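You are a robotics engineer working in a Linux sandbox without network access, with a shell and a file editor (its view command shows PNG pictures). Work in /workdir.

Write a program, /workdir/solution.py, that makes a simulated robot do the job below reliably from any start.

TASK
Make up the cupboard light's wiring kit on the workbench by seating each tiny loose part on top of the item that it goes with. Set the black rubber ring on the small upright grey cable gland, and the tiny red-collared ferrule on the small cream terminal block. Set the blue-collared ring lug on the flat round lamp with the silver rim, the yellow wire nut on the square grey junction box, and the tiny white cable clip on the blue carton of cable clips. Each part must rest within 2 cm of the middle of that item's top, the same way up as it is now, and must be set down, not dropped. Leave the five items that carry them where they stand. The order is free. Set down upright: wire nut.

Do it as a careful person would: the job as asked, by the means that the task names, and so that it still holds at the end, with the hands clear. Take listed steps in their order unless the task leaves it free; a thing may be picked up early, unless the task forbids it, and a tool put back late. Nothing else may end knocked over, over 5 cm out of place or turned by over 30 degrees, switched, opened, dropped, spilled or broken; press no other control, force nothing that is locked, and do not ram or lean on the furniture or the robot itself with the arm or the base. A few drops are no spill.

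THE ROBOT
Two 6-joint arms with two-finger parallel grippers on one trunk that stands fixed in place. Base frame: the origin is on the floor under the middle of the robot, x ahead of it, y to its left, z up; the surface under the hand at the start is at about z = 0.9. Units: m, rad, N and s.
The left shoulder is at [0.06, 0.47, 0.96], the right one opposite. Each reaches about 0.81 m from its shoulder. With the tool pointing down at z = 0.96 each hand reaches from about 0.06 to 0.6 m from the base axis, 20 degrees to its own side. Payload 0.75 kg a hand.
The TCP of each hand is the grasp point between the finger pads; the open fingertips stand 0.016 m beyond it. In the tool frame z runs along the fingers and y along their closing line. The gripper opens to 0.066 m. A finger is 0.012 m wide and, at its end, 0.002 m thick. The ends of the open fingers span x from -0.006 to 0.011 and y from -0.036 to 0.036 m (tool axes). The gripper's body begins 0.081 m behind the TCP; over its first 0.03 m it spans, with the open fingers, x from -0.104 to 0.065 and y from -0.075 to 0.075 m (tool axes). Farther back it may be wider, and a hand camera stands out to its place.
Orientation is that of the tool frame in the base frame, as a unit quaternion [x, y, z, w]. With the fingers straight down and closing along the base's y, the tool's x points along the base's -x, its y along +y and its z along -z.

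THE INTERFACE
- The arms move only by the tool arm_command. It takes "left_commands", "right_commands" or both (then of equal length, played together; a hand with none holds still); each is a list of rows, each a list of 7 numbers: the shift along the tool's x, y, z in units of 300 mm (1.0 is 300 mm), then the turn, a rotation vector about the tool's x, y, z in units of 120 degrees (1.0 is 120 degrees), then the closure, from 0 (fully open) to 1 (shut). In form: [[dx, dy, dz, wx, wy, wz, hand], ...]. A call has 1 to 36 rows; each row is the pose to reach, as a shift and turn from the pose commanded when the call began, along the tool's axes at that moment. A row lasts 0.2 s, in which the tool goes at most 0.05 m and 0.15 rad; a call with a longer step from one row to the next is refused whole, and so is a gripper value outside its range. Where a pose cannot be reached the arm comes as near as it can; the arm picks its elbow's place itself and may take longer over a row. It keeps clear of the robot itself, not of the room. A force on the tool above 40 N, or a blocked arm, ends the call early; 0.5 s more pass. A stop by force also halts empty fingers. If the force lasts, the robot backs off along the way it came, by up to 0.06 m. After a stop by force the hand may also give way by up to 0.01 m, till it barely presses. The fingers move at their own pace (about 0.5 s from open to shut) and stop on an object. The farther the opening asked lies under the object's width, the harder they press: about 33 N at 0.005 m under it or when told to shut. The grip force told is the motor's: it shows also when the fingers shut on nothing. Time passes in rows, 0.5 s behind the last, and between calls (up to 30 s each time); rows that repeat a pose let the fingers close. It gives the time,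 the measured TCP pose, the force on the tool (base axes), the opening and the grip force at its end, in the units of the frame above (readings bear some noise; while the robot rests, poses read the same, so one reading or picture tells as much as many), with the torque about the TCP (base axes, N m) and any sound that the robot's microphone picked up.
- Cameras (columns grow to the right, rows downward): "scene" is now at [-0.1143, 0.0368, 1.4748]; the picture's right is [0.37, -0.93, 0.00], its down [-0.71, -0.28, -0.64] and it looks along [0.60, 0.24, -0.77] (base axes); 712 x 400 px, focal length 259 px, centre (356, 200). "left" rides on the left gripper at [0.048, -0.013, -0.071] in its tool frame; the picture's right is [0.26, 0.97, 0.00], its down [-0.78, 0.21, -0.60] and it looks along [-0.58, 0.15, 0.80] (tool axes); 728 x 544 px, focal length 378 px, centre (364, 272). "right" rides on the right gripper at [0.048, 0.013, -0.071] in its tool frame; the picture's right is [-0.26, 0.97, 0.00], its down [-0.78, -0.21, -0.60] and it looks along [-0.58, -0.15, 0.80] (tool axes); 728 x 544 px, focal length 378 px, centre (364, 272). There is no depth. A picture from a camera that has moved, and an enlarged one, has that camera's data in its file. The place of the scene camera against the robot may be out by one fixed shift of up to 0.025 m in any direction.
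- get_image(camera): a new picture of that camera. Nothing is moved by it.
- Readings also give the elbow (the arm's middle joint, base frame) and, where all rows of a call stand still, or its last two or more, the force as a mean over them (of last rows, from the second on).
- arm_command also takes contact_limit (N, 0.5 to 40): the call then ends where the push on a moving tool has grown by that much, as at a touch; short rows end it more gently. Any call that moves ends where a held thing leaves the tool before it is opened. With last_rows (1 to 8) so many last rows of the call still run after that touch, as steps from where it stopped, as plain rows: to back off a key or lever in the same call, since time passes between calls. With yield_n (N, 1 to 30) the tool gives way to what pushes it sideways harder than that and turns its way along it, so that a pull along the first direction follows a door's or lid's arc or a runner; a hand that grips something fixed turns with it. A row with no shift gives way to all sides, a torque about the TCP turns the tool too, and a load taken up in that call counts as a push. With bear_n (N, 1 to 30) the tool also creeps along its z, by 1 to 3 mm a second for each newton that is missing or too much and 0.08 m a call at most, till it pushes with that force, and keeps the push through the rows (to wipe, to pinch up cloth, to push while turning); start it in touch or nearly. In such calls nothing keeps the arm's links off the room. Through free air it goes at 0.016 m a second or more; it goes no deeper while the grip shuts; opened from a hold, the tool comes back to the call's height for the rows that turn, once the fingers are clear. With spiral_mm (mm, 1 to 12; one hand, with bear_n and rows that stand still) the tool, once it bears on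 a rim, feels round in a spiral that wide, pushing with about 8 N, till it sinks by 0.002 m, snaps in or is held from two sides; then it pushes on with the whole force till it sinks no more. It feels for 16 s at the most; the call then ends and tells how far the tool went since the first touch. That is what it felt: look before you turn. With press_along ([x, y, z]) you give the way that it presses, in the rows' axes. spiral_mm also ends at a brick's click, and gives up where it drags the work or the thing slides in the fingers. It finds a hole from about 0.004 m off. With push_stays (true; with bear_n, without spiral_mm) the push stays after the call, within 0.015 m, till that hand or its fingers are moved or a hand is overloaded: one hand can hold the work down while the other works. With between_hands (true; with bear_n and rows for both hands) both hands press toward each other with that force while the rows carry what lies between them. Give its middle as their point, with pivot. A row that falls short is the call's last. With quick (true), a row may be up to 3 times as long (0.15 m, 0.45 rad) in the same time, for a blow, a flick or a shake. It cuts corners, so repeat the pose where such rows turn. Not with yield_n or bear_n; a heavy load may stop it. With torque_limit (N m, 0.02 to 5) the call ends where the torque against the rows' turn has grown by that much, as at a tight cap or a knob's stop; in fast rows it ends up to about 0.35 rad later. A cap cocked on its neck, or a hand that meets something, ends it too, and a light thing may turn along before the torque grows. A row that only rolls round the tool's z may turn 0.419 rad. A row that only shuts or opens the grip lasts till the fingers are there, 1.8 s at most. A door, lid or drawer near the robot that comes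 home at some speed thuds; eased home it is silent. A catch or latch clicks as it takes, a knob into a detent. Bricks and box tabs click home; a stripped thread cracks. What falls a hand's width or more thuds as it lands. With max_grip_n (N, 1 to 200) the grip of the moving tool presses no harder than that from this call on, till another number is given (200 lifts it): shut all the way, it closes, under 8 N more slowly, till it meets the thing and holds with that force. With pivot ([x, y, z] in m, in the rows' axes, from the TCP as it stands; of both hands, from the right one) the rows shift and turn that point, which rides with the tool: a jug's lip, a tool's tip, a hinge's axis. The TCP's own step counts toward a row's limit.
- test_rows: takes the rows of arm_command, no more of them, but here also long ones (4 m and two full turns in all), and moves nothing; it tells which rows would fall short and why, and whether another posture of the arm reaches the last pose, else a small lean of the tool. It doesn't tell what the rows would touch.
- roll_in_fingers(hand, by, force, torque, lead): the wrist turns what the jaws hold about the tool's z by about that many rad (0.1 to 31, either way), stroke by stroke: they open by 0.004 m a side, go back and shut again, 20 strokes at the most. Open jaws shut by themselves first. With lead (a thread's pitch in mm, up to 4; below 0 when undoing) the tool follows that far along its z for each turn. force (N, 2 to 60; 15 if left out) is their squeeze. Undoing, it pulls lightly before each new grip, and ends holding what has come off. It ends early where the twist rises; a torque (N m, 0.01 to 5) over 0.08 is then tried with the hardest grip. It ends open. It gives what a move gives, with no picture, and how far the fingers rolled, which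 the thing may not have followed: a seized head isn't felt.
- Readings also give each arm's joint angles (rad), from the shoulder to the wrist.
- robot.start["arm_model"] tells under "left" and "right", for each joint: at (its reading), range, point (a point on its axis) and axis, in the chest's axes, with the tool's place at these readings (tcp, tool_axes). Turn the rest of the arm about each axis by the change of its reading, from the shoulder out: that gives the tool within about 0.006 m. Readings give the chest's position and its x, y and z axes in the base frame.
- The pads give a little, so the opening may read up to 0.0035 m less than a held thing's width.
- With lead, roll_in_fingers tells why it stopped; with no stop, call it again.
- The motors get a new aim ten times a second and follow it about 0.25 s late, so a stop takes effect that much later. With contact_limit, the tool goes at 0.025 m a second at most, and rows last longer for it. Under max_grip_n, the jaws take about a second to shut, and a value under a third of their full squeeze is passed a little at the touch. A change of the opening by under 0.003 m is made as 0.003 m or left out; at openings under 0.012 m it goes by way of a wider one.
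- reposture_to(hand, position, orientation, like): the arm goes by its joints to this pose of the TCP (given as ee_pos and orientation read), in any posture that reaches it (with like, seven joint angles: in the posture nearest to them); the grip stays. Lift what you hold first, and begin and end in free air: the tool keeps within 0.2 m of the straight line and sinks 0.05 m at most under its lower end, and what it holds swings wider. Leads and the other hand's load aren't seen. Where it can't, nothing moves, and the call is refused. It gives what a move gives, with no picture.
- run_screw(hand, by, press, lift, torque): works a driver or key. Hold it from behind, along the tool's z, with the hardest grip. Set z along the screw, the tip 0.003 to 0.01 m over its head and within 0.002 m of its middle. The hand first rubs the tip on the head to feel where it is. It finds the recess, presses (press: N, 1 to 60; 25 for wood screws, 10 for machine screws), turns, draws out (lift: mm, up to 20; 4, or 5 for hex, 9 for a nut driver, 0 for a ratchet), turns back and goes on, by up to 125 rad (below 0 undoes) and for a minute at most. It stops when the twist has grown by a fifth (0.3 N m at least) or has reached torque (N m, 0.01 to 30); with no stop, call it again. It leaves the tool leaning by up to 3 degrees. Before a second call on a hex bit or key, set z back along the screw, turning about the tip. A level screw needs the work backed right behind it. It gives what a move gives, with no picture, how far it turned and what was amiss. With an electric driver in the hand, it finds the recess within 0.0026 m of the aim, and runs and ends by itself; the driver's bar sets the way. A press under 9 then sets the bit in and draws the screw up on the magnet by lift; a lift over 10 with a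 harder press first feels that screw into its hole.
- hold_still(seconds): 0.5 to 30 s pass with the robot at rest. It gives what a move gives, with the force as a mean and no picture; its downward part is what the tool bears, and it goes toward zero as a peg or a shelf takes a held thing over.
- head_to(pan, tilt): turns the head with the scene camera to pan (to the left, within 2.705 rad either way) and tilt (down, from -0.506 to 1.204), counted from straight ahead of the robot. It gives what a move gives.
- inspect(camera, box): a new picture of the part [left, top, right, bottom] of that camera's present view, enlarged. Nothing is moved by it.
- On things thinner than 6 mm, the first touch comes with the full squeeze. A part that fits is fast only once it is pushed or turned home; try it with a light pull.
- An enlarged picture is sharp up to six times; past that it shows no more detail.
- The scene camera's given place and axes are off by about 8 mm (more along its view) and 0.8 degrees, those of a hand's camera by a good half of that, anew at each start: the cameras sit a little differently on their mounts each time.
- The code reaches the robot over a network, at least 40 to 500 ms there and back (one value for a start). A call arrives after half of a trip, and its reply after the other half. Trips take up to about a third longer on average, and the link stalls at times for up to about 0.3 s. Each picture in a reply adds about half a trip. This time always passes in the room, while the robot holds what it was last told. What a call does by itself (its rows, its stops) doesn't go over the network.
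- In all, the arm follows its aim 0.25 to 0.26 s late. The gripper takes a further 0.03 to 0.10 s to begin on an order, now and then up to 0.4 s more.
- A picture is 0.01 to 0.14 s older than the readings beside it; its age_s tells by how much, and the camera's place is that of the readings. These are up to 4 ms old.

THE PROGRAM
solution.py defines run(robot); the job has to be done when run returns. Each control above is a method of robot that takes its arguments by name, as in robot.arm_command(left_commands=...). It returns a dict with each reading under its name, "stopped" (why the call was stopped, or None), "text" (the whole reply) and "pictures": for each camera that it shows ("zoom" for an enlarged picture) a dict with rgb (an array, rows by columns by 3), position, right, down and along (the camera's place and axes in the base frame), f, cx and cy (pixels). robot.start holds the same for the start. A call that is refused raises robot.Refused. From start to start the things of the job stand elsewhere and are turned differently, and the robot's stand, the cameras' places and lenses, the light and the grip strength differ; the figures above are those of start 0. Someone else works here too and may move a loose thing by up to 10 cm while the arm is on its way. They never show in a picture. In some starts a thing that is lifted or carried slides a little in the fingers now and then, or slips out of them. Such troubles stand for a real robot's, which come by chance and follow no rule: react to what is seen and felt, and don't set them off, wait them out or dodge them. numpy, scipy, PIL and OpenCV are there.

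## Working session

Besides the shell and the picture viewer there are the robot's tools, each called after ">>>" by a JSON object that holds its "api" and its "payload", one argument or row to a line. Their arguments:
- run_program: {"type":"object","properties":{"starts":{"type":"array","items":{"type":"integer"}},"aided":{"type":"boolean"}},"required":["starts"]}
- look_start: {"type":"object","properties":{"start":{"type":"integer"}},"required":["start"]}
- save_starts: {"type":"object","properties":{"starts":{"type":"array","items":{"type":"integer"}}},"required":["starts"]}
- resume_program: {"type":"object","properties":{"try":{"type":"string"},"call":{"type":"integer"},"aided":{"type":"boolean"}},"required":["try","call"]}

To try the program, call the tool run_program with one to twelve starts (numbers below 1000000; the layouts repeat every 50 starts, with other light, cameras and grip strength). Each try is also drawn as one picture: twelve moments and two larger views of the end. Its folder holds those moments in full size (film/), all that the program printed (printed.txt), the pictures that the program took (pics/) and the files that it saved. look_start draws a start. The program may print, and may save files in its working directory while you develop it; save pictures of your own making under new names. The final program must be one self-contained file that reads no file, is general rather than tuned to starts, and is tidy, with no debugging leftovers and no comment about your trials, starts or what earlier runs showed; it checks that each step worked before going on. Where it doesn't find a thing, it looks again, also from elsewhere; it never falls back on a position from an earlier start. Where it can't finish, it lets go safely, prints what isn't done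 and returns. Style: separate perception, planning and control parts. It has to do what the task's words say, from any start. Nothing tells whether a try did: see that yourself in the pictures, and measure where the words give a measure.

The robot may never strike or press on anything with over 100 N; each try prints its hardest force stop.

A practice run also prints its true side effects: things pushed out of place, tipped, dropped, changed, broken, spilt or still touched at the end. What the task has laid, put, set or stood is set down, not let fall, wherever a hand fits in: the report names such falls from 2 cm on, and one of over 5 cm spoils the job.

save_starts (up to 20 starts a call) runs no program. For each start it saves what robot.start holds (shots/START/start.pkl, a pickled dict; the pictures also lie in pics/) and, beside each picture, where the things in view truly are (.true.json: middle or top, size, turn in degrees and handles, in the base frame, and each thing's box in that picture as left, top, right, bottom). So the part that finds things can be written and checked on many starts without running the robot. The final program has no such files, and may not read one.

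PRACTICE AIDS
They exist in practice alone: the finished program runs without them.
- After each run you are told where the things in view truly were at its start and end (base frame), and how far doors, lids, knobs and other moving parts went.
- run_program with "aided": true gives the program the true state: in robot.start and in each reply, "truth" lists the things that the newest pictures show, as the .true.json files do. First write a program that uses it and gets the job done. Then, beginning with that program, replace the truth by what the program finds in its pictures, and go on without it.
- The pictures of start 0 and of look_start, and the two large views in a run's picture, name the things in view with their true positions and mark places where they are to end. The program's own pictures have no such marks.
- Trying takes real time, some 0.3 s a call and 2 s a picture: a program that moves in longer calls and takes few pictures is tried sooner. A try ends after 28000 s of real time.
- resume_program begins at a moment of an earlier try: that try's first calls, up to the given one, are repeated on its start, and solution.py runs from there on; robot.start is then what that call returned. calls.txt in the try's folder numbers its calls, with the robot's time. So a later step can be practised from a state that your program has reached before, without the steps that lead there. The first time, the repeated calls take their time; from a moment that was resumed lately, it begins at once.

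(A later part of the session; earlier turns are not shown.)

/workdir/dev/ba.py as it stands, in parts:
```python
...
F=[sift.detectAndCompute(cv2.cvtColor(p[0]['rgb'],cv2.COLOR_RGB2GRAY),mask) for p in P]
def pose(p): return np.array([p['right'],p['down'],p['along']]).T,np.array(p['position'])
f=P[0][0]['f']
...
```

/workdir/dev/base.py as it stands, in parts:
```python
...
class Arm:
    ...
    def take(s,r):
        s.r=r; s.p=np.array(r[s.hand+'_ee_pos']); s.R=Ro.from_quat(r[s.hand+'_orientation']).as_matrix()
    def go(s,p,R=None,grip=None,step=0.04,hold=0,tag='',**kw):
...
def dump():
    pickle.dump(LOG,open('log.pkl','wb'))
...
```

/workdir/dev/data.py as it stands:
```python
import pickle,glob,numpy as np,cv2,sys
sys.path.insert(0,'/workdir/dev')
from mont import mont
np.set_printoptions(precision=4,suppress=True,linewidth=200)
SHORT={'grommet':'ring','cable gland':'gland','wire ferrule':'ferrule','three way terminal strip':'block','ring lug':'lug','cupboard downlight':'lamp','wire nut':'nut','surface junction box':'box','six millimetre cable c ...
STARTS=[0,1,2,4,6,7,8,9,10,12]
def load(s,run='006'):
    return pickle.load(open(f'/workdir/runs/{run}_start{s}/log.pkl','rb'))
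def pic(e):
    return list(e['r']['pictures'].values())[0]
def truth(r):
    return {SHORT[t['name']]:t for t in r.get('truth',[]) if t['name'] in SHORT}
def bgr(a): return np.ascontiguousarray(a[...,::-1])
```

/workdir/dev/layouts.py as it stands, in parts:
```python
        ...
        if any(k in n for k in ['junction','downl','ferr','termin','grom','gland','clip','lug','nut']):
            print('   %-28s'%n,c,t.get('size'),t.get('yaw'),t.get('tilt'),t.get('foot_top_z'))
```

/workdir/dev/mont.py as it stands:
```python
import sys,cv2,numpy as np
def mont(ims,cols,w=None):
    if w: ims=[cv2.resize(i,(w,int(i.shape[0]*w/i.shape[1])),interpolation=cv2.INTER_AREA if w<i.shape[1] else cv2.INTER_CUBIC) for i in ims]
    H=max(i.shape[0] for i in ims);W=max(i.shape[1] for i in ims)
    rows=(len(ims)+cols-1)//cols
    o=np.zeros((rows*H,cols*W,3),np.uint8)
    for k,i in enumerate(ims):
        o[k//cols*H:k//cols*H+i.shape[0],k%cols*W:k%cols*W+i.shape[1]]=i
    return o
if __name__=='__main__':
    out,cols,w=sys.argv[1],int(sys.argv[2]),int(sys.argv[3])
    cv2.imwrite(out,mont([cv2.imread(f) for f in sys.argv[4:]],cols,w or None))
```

View /workdir/pics/m.png

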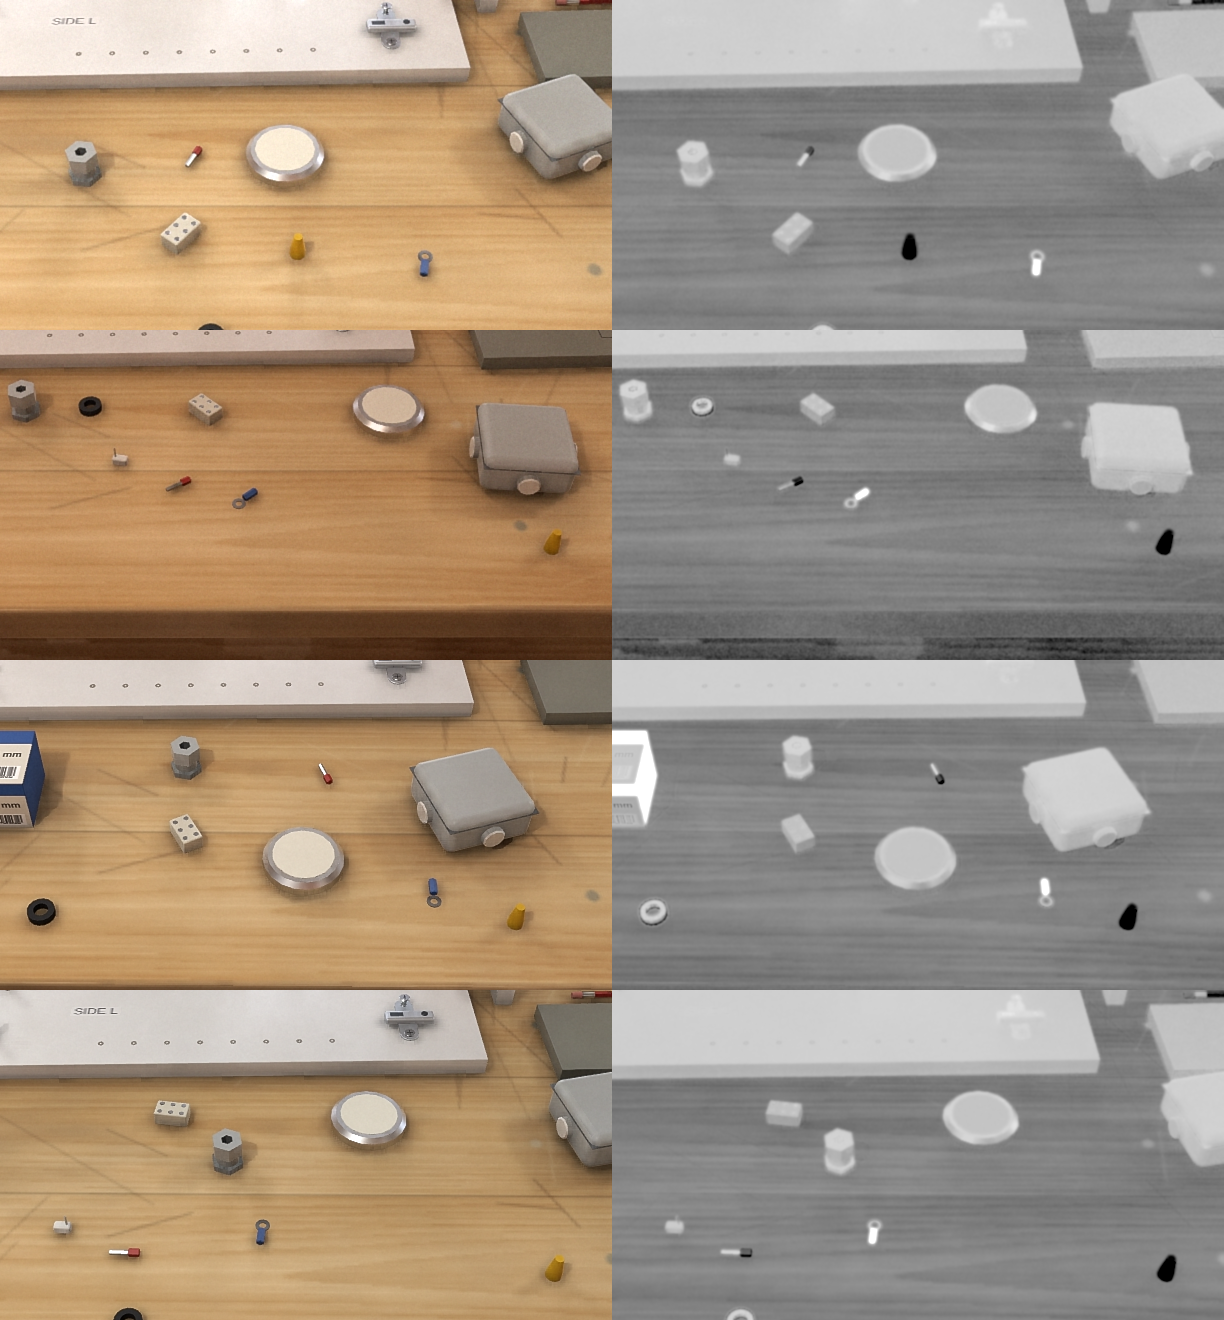

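```bash
cd /workdir && python - <<'E'
import sys; sys.path.insert(0,'dev')
from data import *
L=load(5,'005')
ims=[]
for e in L:
    if e['kind']=='pic' and 'finger' in e['tag']:
        print(e['tag'],e['hand'],e['last'][e['hand']+'_opening'],pic(e)['f'])
        ims.append(bgr(pic(e)['rgb']))
ims=[np.clip(255*(i/255.)**0.6,0,255).astype(np.uint8) for i in ims]
cv2.imwrite('pics/m.png',mont([ims[0],ims[3],ims[5],ims[6+2]],2))
E
```

```text
finger left 0.0659 378.5
finger left 0.05 378.5
finger left 0.0331 378.5
finger left 0.0199 378.5
finger left 0.0101 378.5
finger left 0.0 378.5
finger right 0.0659 378.5
finger right 0.05 378.5
finger right 0.0331 378.5
finger right 0.0199 378.5
finger right 0.0101 378.5
finger right 0.0 378.5
```

View /workdir/pics/m.png

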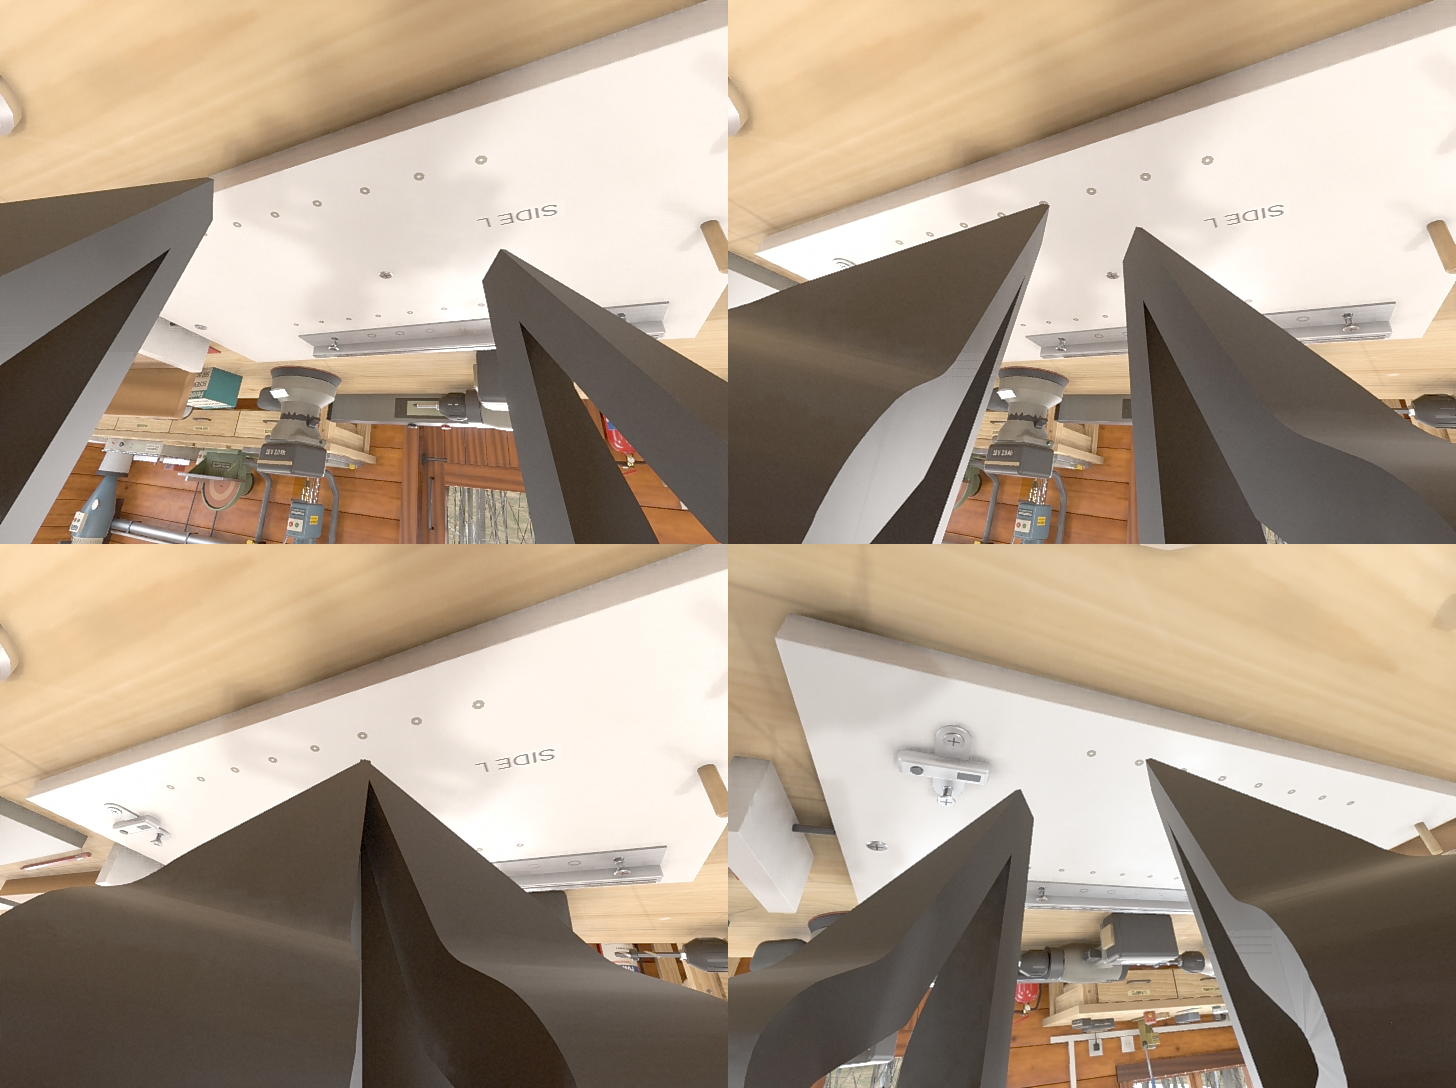

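```bash
cd /workdir && cat > src/00_head.py <<'E'
"""Seats five tiny wiring parts on the items that they go with.

Perception   finds the things by fitting simple shapes to pictures.
Calibration  works out from all sightings where things, fingertips and cameras truly are.
Planning     chooses the arm, the grip and the ways through the air.
Control      moves the soft arms and feels for surfaces.
The job      picks, places, checks and mends.

Lengths are in metres and angles in radians, in the base frame, unless a name says otherwise.
"""
from dataclasses import dataclass, field

import cv2
import numpy as np
from scipy.optimize import least_squares
from scipy.spatial.transform import Rotation

MM = 0.001
BENCH_Z = 0.9
X, Y, Z = np.eye(3)


def turn(axis, angle=1.0):
    """The rotation matrix of the rotation vector axis * angle."""
    return cv2.Rodrigues(np.asarray(axis, float) * angle)[0]


def turn_vector(matrix):
    return Rotation.from_matrix(matrix).as_rotvec()


def wrap(angle, period=2 * np.pi):
    return (angle + period / 2) % period - period / 2


def norm(vector):
    return np.linalg.norm(vector, axis=-1)


E
cat > src/05_things.py <<'E'
# ======================================================================================
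# The things of the job
# ======================================================================================

@dataclass
class Patch:
    """A convex piece of a thing. Later patches hide earlier ones."""
    points: np.ndarray
    colour: str = None      # None: it may have any colour
    edged: bool = True      # whether its outline is sure to show


@dataclass(eq=False)
class Thing:
    name: str
    patches: list
    height: float
    symmetry: float         # the turn after which it looks the same; 0 if it is round

    def __post_init__(self):
        self.colour = [p.colour for p in self.patches if p.colour][-1]
        self.face_z = np.concatenate([p.points for p in self.patches if p.colour == self.colour])[:, 2].mean()
        self.radius = max(norm(p.points[:, :2]).max() for p in self.patches)


def upright(radius, *levels, sides=16, at=(0, 0), phase=0.0):
    """Corners of a regular polygon at each level; all in millimetres."""
    angles = phase + np.arange(sides) * 2 * np.pi / sides
    return MM * np.array([[at[0] + radius * np.cos(a), at[1] + radius * np.sin(a), z]
                          for z in levels for a in angles])


def lying(radius, x0, x1, z):
    """Corners of a hexagonal rod along x that lies on a flat; all in millimetres."""
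    angles = np.arange(6) * np.pi / 3
    return MM * np.array([[x, radius * np.cos(a), z + radius * np.sin(a)] for x in (x0, x1) for a in angles])


def slab(length, width, *levels, corner=0.0, at=(0, 0)):
    """Corners of a rounded rectangle at each level; all in millimetres."""
    return np.vstack([upright(corner, *levels, sides=12,
                              at=(at[0] + i * (length / 2 - corner), at[1] + j * (width / 2 - corner)))
                      for i in (-1, 1) for j in (-1, 1)])


RING = Thing('rubber ring', [
    Patch(upright(10.8, 0, 7), 'black'),
    Patch(upright(6, 7), edged=False)], 7 * MM, 0)
FERRULE = Thing('ferrule', [
    Patch(lying(2.2, 4.5, 17, 3), 'pale'),
    Patch(lying(3.5, -4.5, 4.5, 3), 'red')], 6 * MM, 2 * np.pi)
LUG = Thing('ring lug', [
    Patch(upright(5.5, 1, at=(7.5, 0)), 'pale'),
    Patch(upright(2.6, 1, at=(7.5, 0))),
    Patch(lying(3.3, -13, 1, 3), 'blue')], 6 * MM, 2 * np.pi)
NUT = Thing('wire nut', [
    Patch(np.vstack([upright(6.5, 0, 6), upright(3.6, 22)]), 'yellow')], 22 * MM, 0)
CLIP = Thing('cable clip', [
    Patch(slab(14, 8, 0, 6, corner=2), edged=False),
    Patch(slab(13.5, 7.5, 7, corner=2), 'pale')], 8 * MM, np.pi)
GLAND = Thing('cable gland', [
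    Patch(upright(14.5, 0, 6, sides=6), edged=False),
    Patch(upright(12.5, 6, 30, sides=6), edged=False),
    Patch(upright(12.5, 30, sides=6), 'pale'),
    Patch(upright(5, 30, sides=6))], 30 * MM, np.pi / 3)
BLOCK = Thing('terminal block', [
    Patch(slab(30, 18, 0, 13, corner=1.5), edged=False),
    Patch(slab(29.5, 17.5, 13.5, corner=1.5), 'pale'),
    *(Patch(upright(2.2, 14.3, sides=6, at=(x, y))) for x in (-10, 0, 10) for y in (-4.5, 4.5))], 14 * MM, np.pi)
LAMP = Thing('lamp', [
    Patch(np.vstack([upright(34, 0, 6), upright(30, 12)])),
    Patch(upright(25, 12), 'pale')], 12 * MM, 0)
BOX = Thing('junction box', [
    Patch(slab(92, 24, 6, 26), edged=False),
    Patch(slab(24, 92, 6, 26), edged=False),
    Patch(slab(80, 80, 0, 36, corner=5), edged=False),
    Patch(slab(79, 79, 37, corner=6), 'pale')], 40 * MM, np.pi / 2)
CARTON = Thing('carton of clips', [
    Patch(slab(100, 65, 0, 55)),
    Patch(slab(100, 48, 55, at=(0, -8.5)), 'pale'),
    Patch(slab(100, 17, 55, at=(0, 24)), 'blue')], 55 * MM, 2 * np.pi)

CARRIER = {RING: GLAND, FERRULE: BLOCK, LUG: LAMP, NUT: BOX, CLIP: CARTON}
THINGS = [CARTON, BOX, LAMP, NUT, RING, LUG, FERRULE, GLAND, BLOCK, CLIP]


E
cat > src/10_percep.py <<'E'
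# ======================================================================================
# Perception
# ======================================================================================

@dataclass
class Camera:
    position: np.ndarray
    axes: np.ndarray        # columns: the picture's right, its down, the line of sight
    f: float
    centre: np.ndarray

    @classmethod
    def of(cls, picture):
        axes = np.array([picture[key] for key in ('right', 'down', 'along')]).T
        return cls(np.array(picture['position'], float), Rotation.from_matrix(axes).as_matrix(),
                   picture['f'], np.array([picture['cx'], picture['cy']]) - 0.5)

    def at(self, position, axes):
        return Camera(position, axes, self.f, self.centre)

    def depth(self, points):
        return (points - self.position) @ self.axes[:, 2]

    def project(self, points):
        local = (points - self.position) @ self.axes
        return self.centre + self.f * local[..., :2] / np.maximum(local[..., 2:], 5 * MM)

    def lift(self, pixels, z):
        """Where the rays through these pixels meet the level z."""
        flat = (pixels - self.centre) / self.f
        rays = flat @ self.axes[:, :2].T + self.axes[:, 2]
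        return self.position + rays * ((z - self.position[2]) / rays[..., 2])[..., None]


@dataclass
class Pose:
    """Where a thing stands: the middle of its underside, and its turn about the vertical."""
    foot: np.ndarray
    yaw: float = 0.0

    def place(self, points):
        return self.foot + points @ turn(Z, self.yaw).T


def ramp(value, zero, one):
    return np.clip((value - zero) / (one - zero), 0, 1)


def sample(image, pixels):
    """Bilinear values of an image at an array of pixels."""
    flat = pixels.reshape(1, -1, 2).astype(np.float32)
    values = cv2.remap(image, flat, None, cv2.INTER_LINEAR, borderMode=cv2.BORDER_REPLICATE)
    return values.reshape(pixels.shape[:-1] + image.shape[2:])


def hull(pixels):
    return cv2.convexHull(pixels.astype(np.float32))[:, 0].astype(float)


def paint(canvas, pixels, value):
    corners = np.round(np.clip(hull(pixels), -1e4, 1e4) * 16).astype(np.int32)
    cv2.fillConvexPoly(canvas, corners, value, shift=4)


def outline(corners, count):
    """Evenly spread points on a convex polygon, and its outward normals there."""
    sides = np.roll(corners, -1, 0) - corners
    ends = np.cumsum(norm(sides))
    along = (np.arange(count) + 0.5) * ends[-1] / count
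    index = np.searchsorted(ends, along)
    way = sides[index] / norm(sides[index])[:, None]
    return corners[index] + sides[index] - way * (ends[index] - along)[:, None], way[:, ::-1] * [1, -1]


def inside(corners, pixels, margin):
    normals = (np.roll(corners, -1, 0) - corners)[:, ::-1] * [1, -1]
    normals /= norm(normals)[:, None]
    return (((pixels[:, None] - corners) * normals).sum(-1) < margin).all(1)


class View:
    """A picture, with its colours told against the bench's wood, which takes out light and colour cast."""

    def __init__(self, rgb, camera, hidden=()):
        self.rgb, self.camera = rgb, camera
        self.visible = np.ones(rgb.shape[:2], np.float32)
        self.visible[[0, 1, -2, -1]] = self.visible[:, [0, 1, -2, -1]] = 0
        for points in hidden:
            self.hide(points)
        log = np.log(cv2.GaussianBlur(rgb.astype(np.float32), (0, 0), 0.8) + 8)
        red, yellow, light = log[..., 0] - log[..., 1], log[..., 1] - log[..., 2], log.mean(2)
        wood = (red > 0.08) & (yellow > 0.2) & (light > 4) & (self.visible > 0)
        wood = wood if wood.mean() > 0.01 else light > 0
        red, yellow, light = (channel - np.median(channel[wood]) for channel in (red, yellow, light))
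        self.tones = np.dstack([red, yellow, 0.5 * light])
        grey = -(red + yellow)
        self.colours = {
            'pale': ramp(grey, 0.08, 0.24) * ramp(grey, 0.95, 0.75) * ramp(light, -1.2, -0.8),
            'blue': ramp(grey, 0.8, 1.1),
            'red': ramp(red - yellow, 0.3, 0.6) * ramp(red, 0.15, 0.35),
            'yellow': ramp(yellow - red, 0.25, 0.55) * ramp(yellow, 0.2, 0.4),
            'black': ramp(light, -0.7, -1.1) * ramp(grey, 1.0, 0.8)}

    def hide(self, points):
        paint(self.visible, self.camera.project(points), 0)

    def steps(self, pixels, normals, offsets):
        """How strongly the colour changes across each pixel, at each offset along its normal."""
        line = pixels[:, None] + normals[:, None] * offsets[:, None]
        return norm(sample(self.tones, line + 1.2 * normals[:, None]) - sample(self.tones, line - 1.2 * normals[:, None]))


@dataclass
class Find:
    pose: Pose
    quality: float


def match_colours(view, thing, middle, reach, count):
    """The poses within reach of a point at which the thing's colours fit best, with their fit."""
    eye, level = view.camera.position, middle[2] + thing.face_z
    cell = min(thing.radius / 12, 0.6 * MM + thing.radius / 25)
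    if min(eye[2] - middle[2] - thing.height, view.camera.depth(middle)) < 20 * MM:
        return []

    def flatten(points):
        return (eye + (points - eye) * ((level - eye[2]) / (points[:, 2] - eye[2]))[:, None] - middle)[:, :2] / cell

    turns = int(round(thing.symmetry / np.radians(12)))
    yaws = np.arange(turns) * thing.symmetry / turns if turns else [0.0]
    drawn = [[flatten(Pose(middle, yaw).place(p.points)) for p in thing.patches] for yaw in yaws]
    half = int(max(abs(points).max() for patches in drawn for points in patches)) + 6
    span = np.ceil(np.broadcast_to(reach, 2) / cell).astype(int)
    grid = np.stack(np.meshgrid(*(np.arange(-n - half, n + half + 1) * cell for n in span), [thing.face_z]), -1)[:, :, 0]
    pixels = view.camera.project(middle + grid).astype(np.float32)
    seen = cv2.remap(view.visible, pixels, None, cv2.INTER_LINEAR)
    colours = sorted({p.colour for p in thing.patches if p.colour})
    maps = {c: (cv2.remap(view.colours[c], pixels, None, cv2.INTER_LINEAR) - 0.4) * seen for c in colours}

    fits = []
    for patches in drawn:
        labels = np.zeros((2 * half + 1,) * 2, np.uint8)
        for patch, points in zip(thing.patches, patches):
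            paint(labels, points + half, 2 + colours.index(patch.colour) if patch.colour else 1)
        gap = cv2.distanceTransform((labels == 0).astype(np.uint8), cv2.DIST_L2, 3)
        around = (gap > 0.5) & (gap < 4)
        fit = 0
        for label, colour in enumerate(colours, 2):
            template = (labels == label) / max(1, (labels == label).sum()) - around / around.sum()
            weight = 2 if colour == thing.colour else 1
            fit = fit + weight * cv2.matchTemplate(maps[colour], template.astype(np.float32), cv2.TM_CCORR)
        fits.append(fit / (len(colours) + 1))
    best, which = np.max(fits, 0), np.argmax(fits, 0)

    found = []
    for _ in range(count):
        _, fit, _, (i, j) = cv2.minMaxLoc(best)
        if fit < 0.2:
            break
        found.append(Find(Pose(middle + np.append(([i, j] - span) * cell, 0), yaws[which[j, i]]), fit))
        cv2.circle(best, (i, j), int(thing.radius / cell), 0, -1)
    return found


def edge_points(view, thing, pose):
    """Points on the thing's visible outlines: pixels, normals, levels, and the share that is in view."""
    hulls = [hull(view.camera.project(pose.place(p.points))) for p in thing.patches]
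    spacing = sum(cv2.arcLength(h.astype(np.float32), True) for h, p in zip(hulls, thing.patches) if p.edged) / 120
    rows = []
    for index, (patch, corners) in enumerate(zip(thing.patches, hulls)):
        if patch.edged:
            pixels, normals = outline(corners, int(cv2.arcLength(corners.astype(np.float32), True) / spacing) + 1)
            free = np.ones(len(pixels), bool)
            for later in hulls[index + 1:]:
                free &= ~inside(later, pixels, 1.0)
            level = np.full(len(pixels), pose.foot[2] + patch.points[:, 2].mean())
            rows.append(np.column_stack([pixels, normals, level])[free])
    rows = np.vstack(rows)
    shown = sample(view.visible, rows[:, :2]) > 0.99
    return rows[shown, :2], rows[shown, 2:4], rows[shown, 4], shown.mean()


def fit_edges(view, thing, pose):
    """Moves the pose till the thing's outlines lie on the picture's edges, and tells how well they then do."""
    camera = view.camera
    size = camera.f * thing.radius / camera.depth(pose.foot)
    level, support = pose.foot[2], 0.0
    for share in (0.2, 0.15, 0.1, 0.06, 0.04, 0.03):
        pixels, normals, levels, shown = edge_points(view, thing, pose)
        if shown < 0.4:
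            return Find(pose, 0.0)
        reach = 1.2 + share * min(size, 80)
        offsets = np.linspace(-reach, reach, 25)
        steps = view.steps(pixels, normals, offsets)
        weights = (np.minimum(steps, 0.3 + 0.2 * steps) * np.exp(-(offsets / reach) ** 2)) ** 6 + 1e-30
        shifts = weights @ offsets / weights.sum(1)
        strength = ramp(steps[:, abs(offsets) <= reach / 2 + 1e-9].max(1), 0.02, 0.07)
        support = strength.mean() * ramp(shown, 0.0, 0.8)

        points = camera.lift(pixels, levels)
        ways = [X * MM, Y * MM, Z * MM, np.cross(Z, points - pose.foot) * MM / thing.radius * (thing.symmetry > 0)]
        slopes = np.column_stack([((camera.project(points + way) - pixels) * normals).sum(1) for way in ways])
        stay = np.array([0.01, 0.01, 0.1, 0.01])
        back = np.array([0, 0, (level - pose.foot[2]) / MM, 0])
        move = np.zeros(4)
        for _ in range(4):
            trust = (strength + 0.02) / (1 + ((shifts - slopes @ move) / (reach / 3)) ** 2)
            move = np.linalg.solve(slopes.T * trust @ slopes + np.diag(stay), slopes.T * trust @ shifts + stay * back)
        pose = Pose(pose.foot + move[:3] * MM, pose.yaw + move[3] * MM / thing.radius)
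    return Find(pose, support)


def find(view, thing, middle, reach, count=3):
    """The likely places of a thing that stands on the level of a point and within reach of it, the best first."""
    finds = []
    for rough in match_colours(view, thing, middle, reach, count):
        for close in match_colours(view, thing, rough.pose.foot, 0.6 * thing.radius, 1):
            fitted = fit_edges(view, thing, close.pose)
            finds.append(Find(fitted.pose, fitted.quality * min(1.0, close.quality / 0.75)))
    return sorted(finds, key=lambda f: -f.quality)


E
cat > dev/lib.py <<'E'
import glob,sys
sys.path.insert(0,'/workdir/dev')
from data import *
exec(''.join(open(f).read() for f in sorted(glob.glob('/workdir/src/*.py'))))
TH=dict(ring=RING,ferrule=FERRULE,lug=LUG,nut=NUT,clip=CLIP,gland=GLAND,block=BLOCK,lamp=LAMP,box=BOX,carton=CARTON)
NM={v:k for k,v in TH.items()}
def tfoot(t): return np.array([*t['centre'][:2],t['foot_top_z'][0]])
def crop(view,thing,pose,S=200,txt='',draw=True,k=1.5):
    cam=view.camera; P=np.vstack([cam.project(pose.place(p.points)) for p in thing.patches])
    c=(P.min(0)+P.max(0))/2; h=max((P.max(0)-P.min(0)).max()/2*k,10); s=S/2/h
    M=np.array([[s,0,S/2-s*c[0]],[0,s,S/2-s*c[1]]])
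    im=cv2.warpAffine(bgr(view.rgb),M,(S,S),flags=cv2.INTER_CUBIC)
    if draw:
        px,n,_,_=edge_points(view,thing,pose)
        for u in (px-c)*s+S/2: cv2.circle(im,(int(u[0]*16),int(u[1]*16)),8,(0,255,0),-1,cv2.LINE_AA,4)
    cv2.putText(im,txt,(2,12),0,0.42,(255,255,255),1,cv2.LINE_AA)
    return im
E
cat > dev/t1.py <<'E'
from lib import *
import time
ims=[]
for s in map(int,sys.argv[1:]):
    L=load(s); row={}
    for e in L:
        if e['kind']!='pic' or not e['tag'].startswith('low'): continue
        n=SHORT[e['tag'][4:]]; T=truth(e['r'])
        if n not in T: continue
        p=pic(e); v=View(p['rgb'],Camera.of(p)); t0=time.time()
        F=find(v,TH[n],tfoot(T[n]),0.03)
        if F: row[n]=crop(v,TH[n],F[0].pose,txt='%.2f dz%.0f y%.0f'%(F[0].quality,(F[0].pose.foot[2]-0.9)*1e3,np.degrees(wrap(F[0].pose.yaw-np.radians(T[n]['yaw']),TH[n].symmetry or 1e-3))))
    ims+=[row.get(n,np.zeros((200,200,3),np.uint8)) for n in TH]
cv2.imwrite('/workdir/pics/m.png',mont(ims,10))
E
cd dev && time python t1.py 0 1 2 4 7
```

```text
real	0m2.509s
user	0m2.509s
sys	0m0.104s
```

View /workdir/pics/m.png

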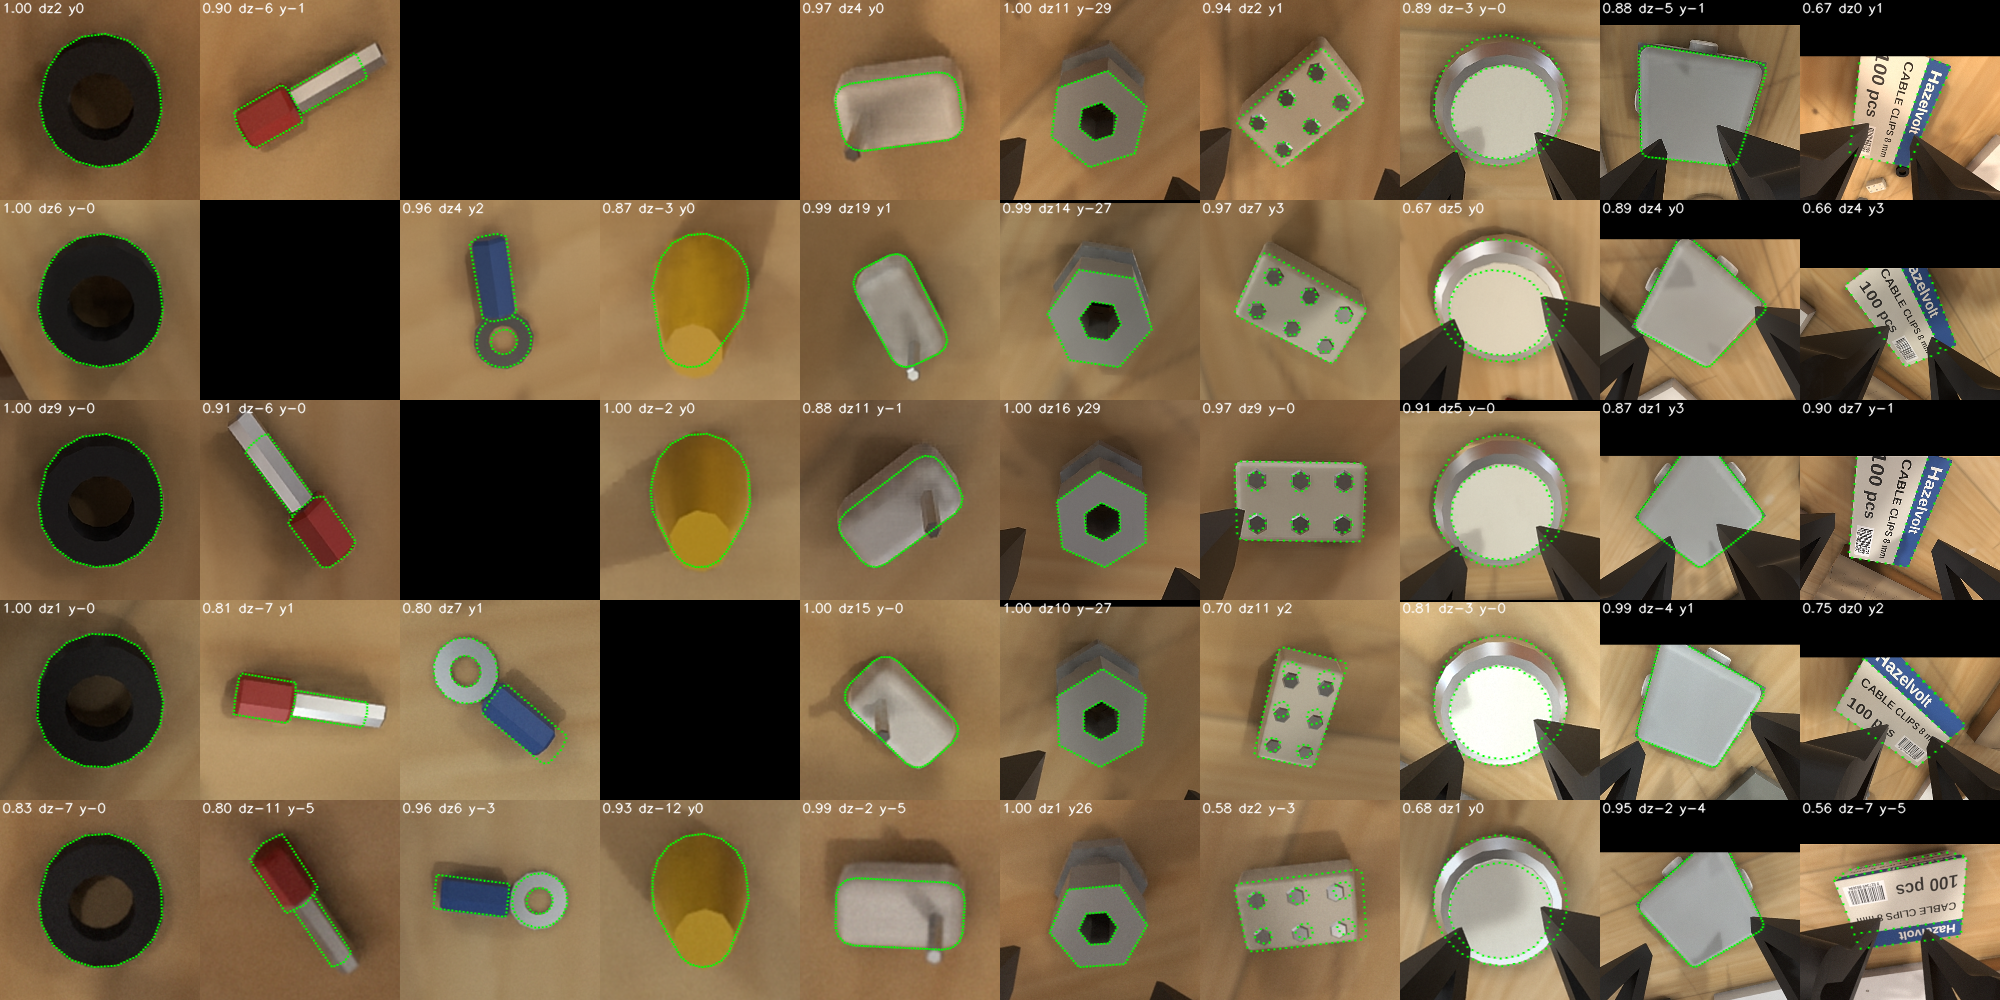

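```bash
cd /workdir && cat > dev/fing.py <<'E'
from lib import *
def wedge(g,op,side,L=0.03):
    w0,sx,t0,sy,sx2,x0=g
    P=[]
    for d in (0,L):
        for s in (-1,1):
            P.append([x0*0+s*(w0+sx*d),side*op/2,0.016-d]); P.append([s*(w0+sx*d*1+sx2*(t0+sy*d)),side*(op/2+t0+sy*d),0.016-d])
    return np.array(P)
def nominal(e):
    c=Camera.of(pic(e)); h=e['hand']; R=Rotation.from_quat(e['last'][h+'_orientation']).as_matrix(); p=np.array(e['last'][h+'_ee_pos'])
    return R.T@(c.position-p),R.T@c.axes
def cam_of(c0,m): return c0.at(c0.position+m[:3],turn(m[3:])@c0.axes)
def measure(img,cam,g,op,reach):
    out=[]
    for side in (-1,1):
        W=wedge(g,op,side); U=cam.project(W); H=hull(U); px,n=outline(H,150)
        tip=U[:4].mean(0); k=norm(px-tip)<70; px,n=px[k],n[k]
        off=np.linspace(-reach,reach,61); line=px[:,None]+n[:,None]*off[:,None]
        st=sample(img,line+n[:,None])-sample(img,line-n[:,None])
        w=np.maximum(st,0)**4+1e-9; j=st.argmax(1); w*=abs(off-off[j][:,None])<2.01
        sh=w@off/w.sum(1); ok=st.max(1)>12
        out.append((px+n*sh[:,None])[ok])
    return out
def dist(H,px):
    N=(np.roll(H,-1,0)-H)[:,::-1]*[1,-1]; N/=norm(N)[:,None]
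    return ((px[:,None]-H)*N).sum(-1).max(1)
g=np.array([0.0055,0.25,0.001,0.3,0,0])
D=[]
for s in STARTS:
    L=load(s)
    for h in ('left','right'):
        E=[e for e in L if e['kind']=='pic' and e['hand']==h and e['box'] is None]
        nm=[nominal(e) for e in E]; pos=np.mean([n[0] for n in nm],0); ax=Rotation.from_matrix([n[1] for n in nm]).mean().as_matrix()
        c0=Camera.of(pic(E[0])).at(pos,ax)
        D.append(dict(s=s,h=h,c0=c0,m=np.zeros(6),E=[(cv2.GaussianBlur(pic(e)['rgb'][...,0].astype(np.float32),(0,0),0.7),e['last'][h+'_opening']) for e in E[:7]]))
def res(d,m,g):
    cam=cam_of(d['c0'],m)
    return np.concatenate([dist(hull(cam.project(wedge(g,op,side))),px) for (img,op),M in zip(d['E'],d['M']) for side,px in zip((-1,1),M)])
for reach in (35,25,15,8,5,3,3):
    for d in D:
        d['M']=[measure(img,cam_of(d['c0'],d['m']),g,op,reach) for img,op in d['E']]
        r=least_squares(lambda m:np.r_[res(d,m,g)*0.3,m/np.repeat([0.005,0.01],3)],d['m'],loss='soft_l1',f_scale=0.1*reach,x_scale=0.01); d['m']=r.x
    if reach<=15:
        # joint Gauss-Newton
        for it in range(3):
            A=np.zeros((5+6*len(D),)*2); b=np.zeros(len(A))
            for i,d in enumerate(D):
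                r=res(d,d['m'],g); J=np.column_stack([(res(d,d['m'],g+np.eye(6)[k]*1e-6)-r)/1e-6 for k in range(5)]+[(res(d,d['m']+np.eye(6)[k]*1e-6,g)-r)/1e-6 for k in range(6)])
                w=0.1/(1+(r/(0.15*reach))**2); ix=np.r_[0:5,5+6*i:11+6*i]
                A[np.ix_(ix,ix)]+=J.T*w@J; b[ix]+=J.T*w@r
                P=1/np.repeat([0.005,0.01],3)**2; A[ix[5:],ix[5:]]+=P; b[ix[5:]]+=P*d['m']
            A[range(5),range(5)]+=[1e4,10,1e4,10,10]
            x=-np.linalg.solve(A,b); g[:5]+=x[:5]
            for i,d in enumerate(D): d['m']=d['m']+x[5+6*i:11+6*i]
    print(reach,g,np.median(abs(np.concatenate([res(d,d['m'],g) for d in D]))))
for d in D: print(d['s'],d['h'],d['c0'].position,round(d['c0'].f),np.round(d['m']*1e3,1),'%.2f'%np.median(abs(res(d,d['m'],g))))
for h in ('left','right'): M=np.array([d['m'] for d in D if d['h']==h])*1e3; print(h,M.mean(0),M.std(0))
pickle.dump({(d['s'],d['h']):cam_of(d['c0'],d['m']).__dict__ for d in D},open('mounts.pkl','wb'))
E
cd dev && time python fing.py
```

```text
35 [0.0055 0.25   0.001  0.3    0.     0.    ] 1.8756887622614151
25 [0.0055 0.25   0.001  0.3    0.     0.    ] 1.454387613594161
15 [0.0048 0.1894 0.0013 0.3869 0.0575 0.    ] 0.38782548351012625
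8 [0.0048 0.1711 0.0013 0.4079 0.0949 0.    ] 0.2758593006637411
5 [0.0049 0.1565 0.0013 0.4259 0.113  0.    ] 0.21920419667312707
3 [0.0049 0.1387 0.0014 0.4404 0.1406 0.    ] 0.18492431327944647
3 [0.0049 0.1291 0.0013 0.4446 0.158  0.    ] 0.1816660981792193
0 left [ 0.0467 -0.0128 -0.0709] 378 [-2.   6.   0.7  3.3 -0.5 -6.4] 0.22
0 right [ 0.0484  0.0126 -0.0699] 378 [ 2.2  2.3 -5.8  4.4 -3.2 -4.1] 0.15
1 left [ 0.0478 -0.013  -0.0709] 378 [-7.3  4.4  4.3  5.6  2.7 -6.4] 0.21
1 right [ 0.0484  0.013  -0.0701] 378 [-7.   0.8  2.8 -5.6  4.7  0.3] 0.19
2 left [ 0.0485 -0.0132 -0.0711] 378 [-8.7  1.   7.2  2.5  2.  -5.1] 0.19
2 right [ 0.0482  0.0131 -0.0699] 378 [-6.  -1.6  2.8 -7.3 -8.8  2.3] 0.22
4 left [ 0.0472 -0.0123 -0.0711] 378 [-5.3 -4.1  1.1 12.1 -0.9 -3.5] 0.28
4 right [ 0.0478  0.0126 -0.0698] 378 [-5.4  1.7 -4.4 -4.2 -4.   1.8] 0.14
6 left [ 0.0488 -0.0131 -0.0711] 378 [-1.7  6.  -4.1 -5.  -2.2  0.5] 0.19
6 right [ 0.0478  0.013  -0.0695] 378 [-1.6  4.6 -1.3 -5.3 -5.3 -9.7] 0.18
7 left [ 0.0486 -0.0133 -0.0712] 378 [-2.2  2.6 -7.2  2.   3.   3.2] 0.21
7 right [ 0.048   0.0133 -0.0697] 378 [-4.6 -0.9 -1.9 -2.9  0.3  0.3] 0.14
8 left [ 0.0495 -0.0124 -0.071 ] 378 [-7.6  0.6  7.5  2.5 -2.  -0.9] 0.18
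8 right [ 0.0475  0.013  -0.0699] 378 [-1.2 -0.7 -5.1 -3.1  2.6 -4.2] 0.18
9 left [ 0.0488 -0.0125 -0.0707] 378 [-1.5  4.6 -6.5 -1.1  7.9 -2.9] 0.18
9 right [ 0.0478  0.0125 -0.0698] 378 [-3.9  2.9 -3.7 -5.8 -4.6  6.7] 0.17
10 left [ 0.0476 -0.0125 -0.0709] 378 [-3.3  2.6 -3.1  4.5  0.3 -5.3] 0.16
10 right [ 0.0482  0.0129 -0.0699] 378 [-7.2 -3.3  1.6 -3.1 -4.  10.2] 0.17
12 left [ 0.0482 -0.0116 -0.071 ] 378 [-8.8  1.2 -1.1  4.6  0.1 -8.8] 0.15
12 right [ 0.0476  0.0125 -0.0698] 378 [-1.9 -0.8  3.5 -6.3 -5.2  0.8] 0.15
left [-4.8421  2.4808 -0.1152  3.1117  1.0331 -3.5595] [2.874  2.8784 4.997  4.2096 2.8523 3.4392]
right [-3.6513  0.4948 -1.1497 -3.9304 -2.7331  0.4362] [2.854  2.279  3.3932 3.1119 3.868  5.3378]
real	0m9.360s
user	0m9.337s
sys	0m0.180s
```

```bash
cd /workdir/dev && python - <<'E'
s=open('fing.py').read()
s=s.replace('''    w0,sx,t0,sy,sx2,x0=g
    P=[]
    for d in (0,L):
        for s in (-1,1):
            P.append([x0*0+s*(w0+sx*d),side*op/2,0.016-d]); P.append([s*(w0+sx*d*1+sx2*(t0+sy*d)),side*(op/2+t0+sy*d),0.016-d])
''','''    xm,xp,sm,sp,so,t0,sy,gap=g
    P=[]
    for d in (0,L):
        yi=side*(op/2+gap); yo=side*(op/2+gap+t0+sy*d)
        P+=[[xm-sm*d,yi,0.016-d],[xm-sm*d,yo,0.016-d],[xp+sp*d,yi,0.016-d],[xp+so*d,yo,0.016-d]]
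''')
s=s.replace("g=np.array([0.0055,0.25,0.001,0.3,0,0])","g=np.array([-0.001,0.009,0.18,0.18,0.18,0.0013,0.43,0])")
s=s.replace("5+6*len(D)","8+6*len(D)").replace("g+np.eye(6)[k]*1e-6)-r)/1e-6 for k in range(5)","g+np.eye(8)[k]*1e-6)-r)/1e-6 for k in range(8)").replace("0:5,5+6*i:11+6*i","0:8,8+6*i:14+6*i").replace("ix[5:]","ix[8:]").replace("A[range(5),range(5)]+=[1e4,10,1e4,10,10]","A[range(8),range(8)]+=[1e4,1e4,10,10,10,1e4,10,1e4]").replace("g[:5]+=x[:5]","g+=x[:8]").replace("x[5+6*i:11+6*i]","x[8+6*i:14+6*i]").replace("(35,25,15,8,5,3,3)","(35,25,15,8,5,3,3,2,2,2)")
s=s.replace("for d in D: print(d['s']","for d in D[:2]: print(d['s']")
s+='''
ims=[]
for d in D[2:4]:
    for img,op in d['E'][:2]:
        cam=cam_of(d['c0'],d['m']); im=cv2.cvtColor((255*(img/255)**0.6).astype(np.uint8),cv2.COLOR_GRAY2BGR)
        for side in (-1,1): cv2.polylines(im,[(hull(cam.project(wedge(g,op,side,0.05)))*16).astype(np.int32)],True,(0,255,0),1,cv2.LINE_AA,4)
        ims.append(im[120:])
cv2.imwrite('../pics/m.png',mont(ims,2))
'''
open('fing.py','w').write(s)
E
python fing.py
```

```text
35 [-0.001   0.009   0.18    0.18    0.18    0.0013  0.43    0.    ] 1.0509004321321989
25 [-0.001   0.009   0.18    0.18    0.18    0.0013  0.43    0.    ] 0.8711846972548187
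15 [-0.0014  0.0089  0.1229  0.1012  0.2254  0.0012  0.3804  0.0004] 0.2880924816677363
8 [-0.0014  0.0088  0.1223 -0.1823  0.2221  0.0013  0.3875  0.0003] 0.22345571032109568
5 [-0.0011  0.0089  0.1667 -0.5974  0.215   0.0014  0.4075  0.0002] 0.2530310761337873
3 [-0.0006  0.0093  0.2014 -0.6373  0.2084  0.0014  0.4227  0.0001] 0.21565778103102656
3 [-0.0006  0.0093  0.282  -0.5204  0.2063  0.0015  0.4272  0.0001] 0.1901953321709104
2 [-0.0006  0.0093  0.2243 -0.5744  0.2047  0.0015  0.4313  0.    ] 0.17734763539026321
2 [-0.0004  0.0094  0.2301 -0.5415  0.205   0.0015  0.4302  0.0001] 0.1863340105336082
2 [-0.0005  0.0094  0.201  -0.5887  0.205   0.0015  0.4299  0.0001] 0.18597387467086923
0 left [ 0.0467 -0.0128 -0.0709] 378 [ 2.3  6.   0.5  3.7  1.1 -6. ] 0.22
0 right [ 0.0484  0.0126 -0.0699] 378 [ 6.5  2.4 -6.1  4.2 -1.1 -3.3] 0.22
left [-0.5076  2.3907 -0.3004  2.5364  1.8617 -3.9103] [2.8904 3.0561 5.008  3.4809 2.6264 3.0858]
right [ 0.6576  0.6518 -1.3989 -2.9005 -1.373   1.1387] [2.8256 2.2872 3.3791 2.6001 3.6467 5.2187]
```

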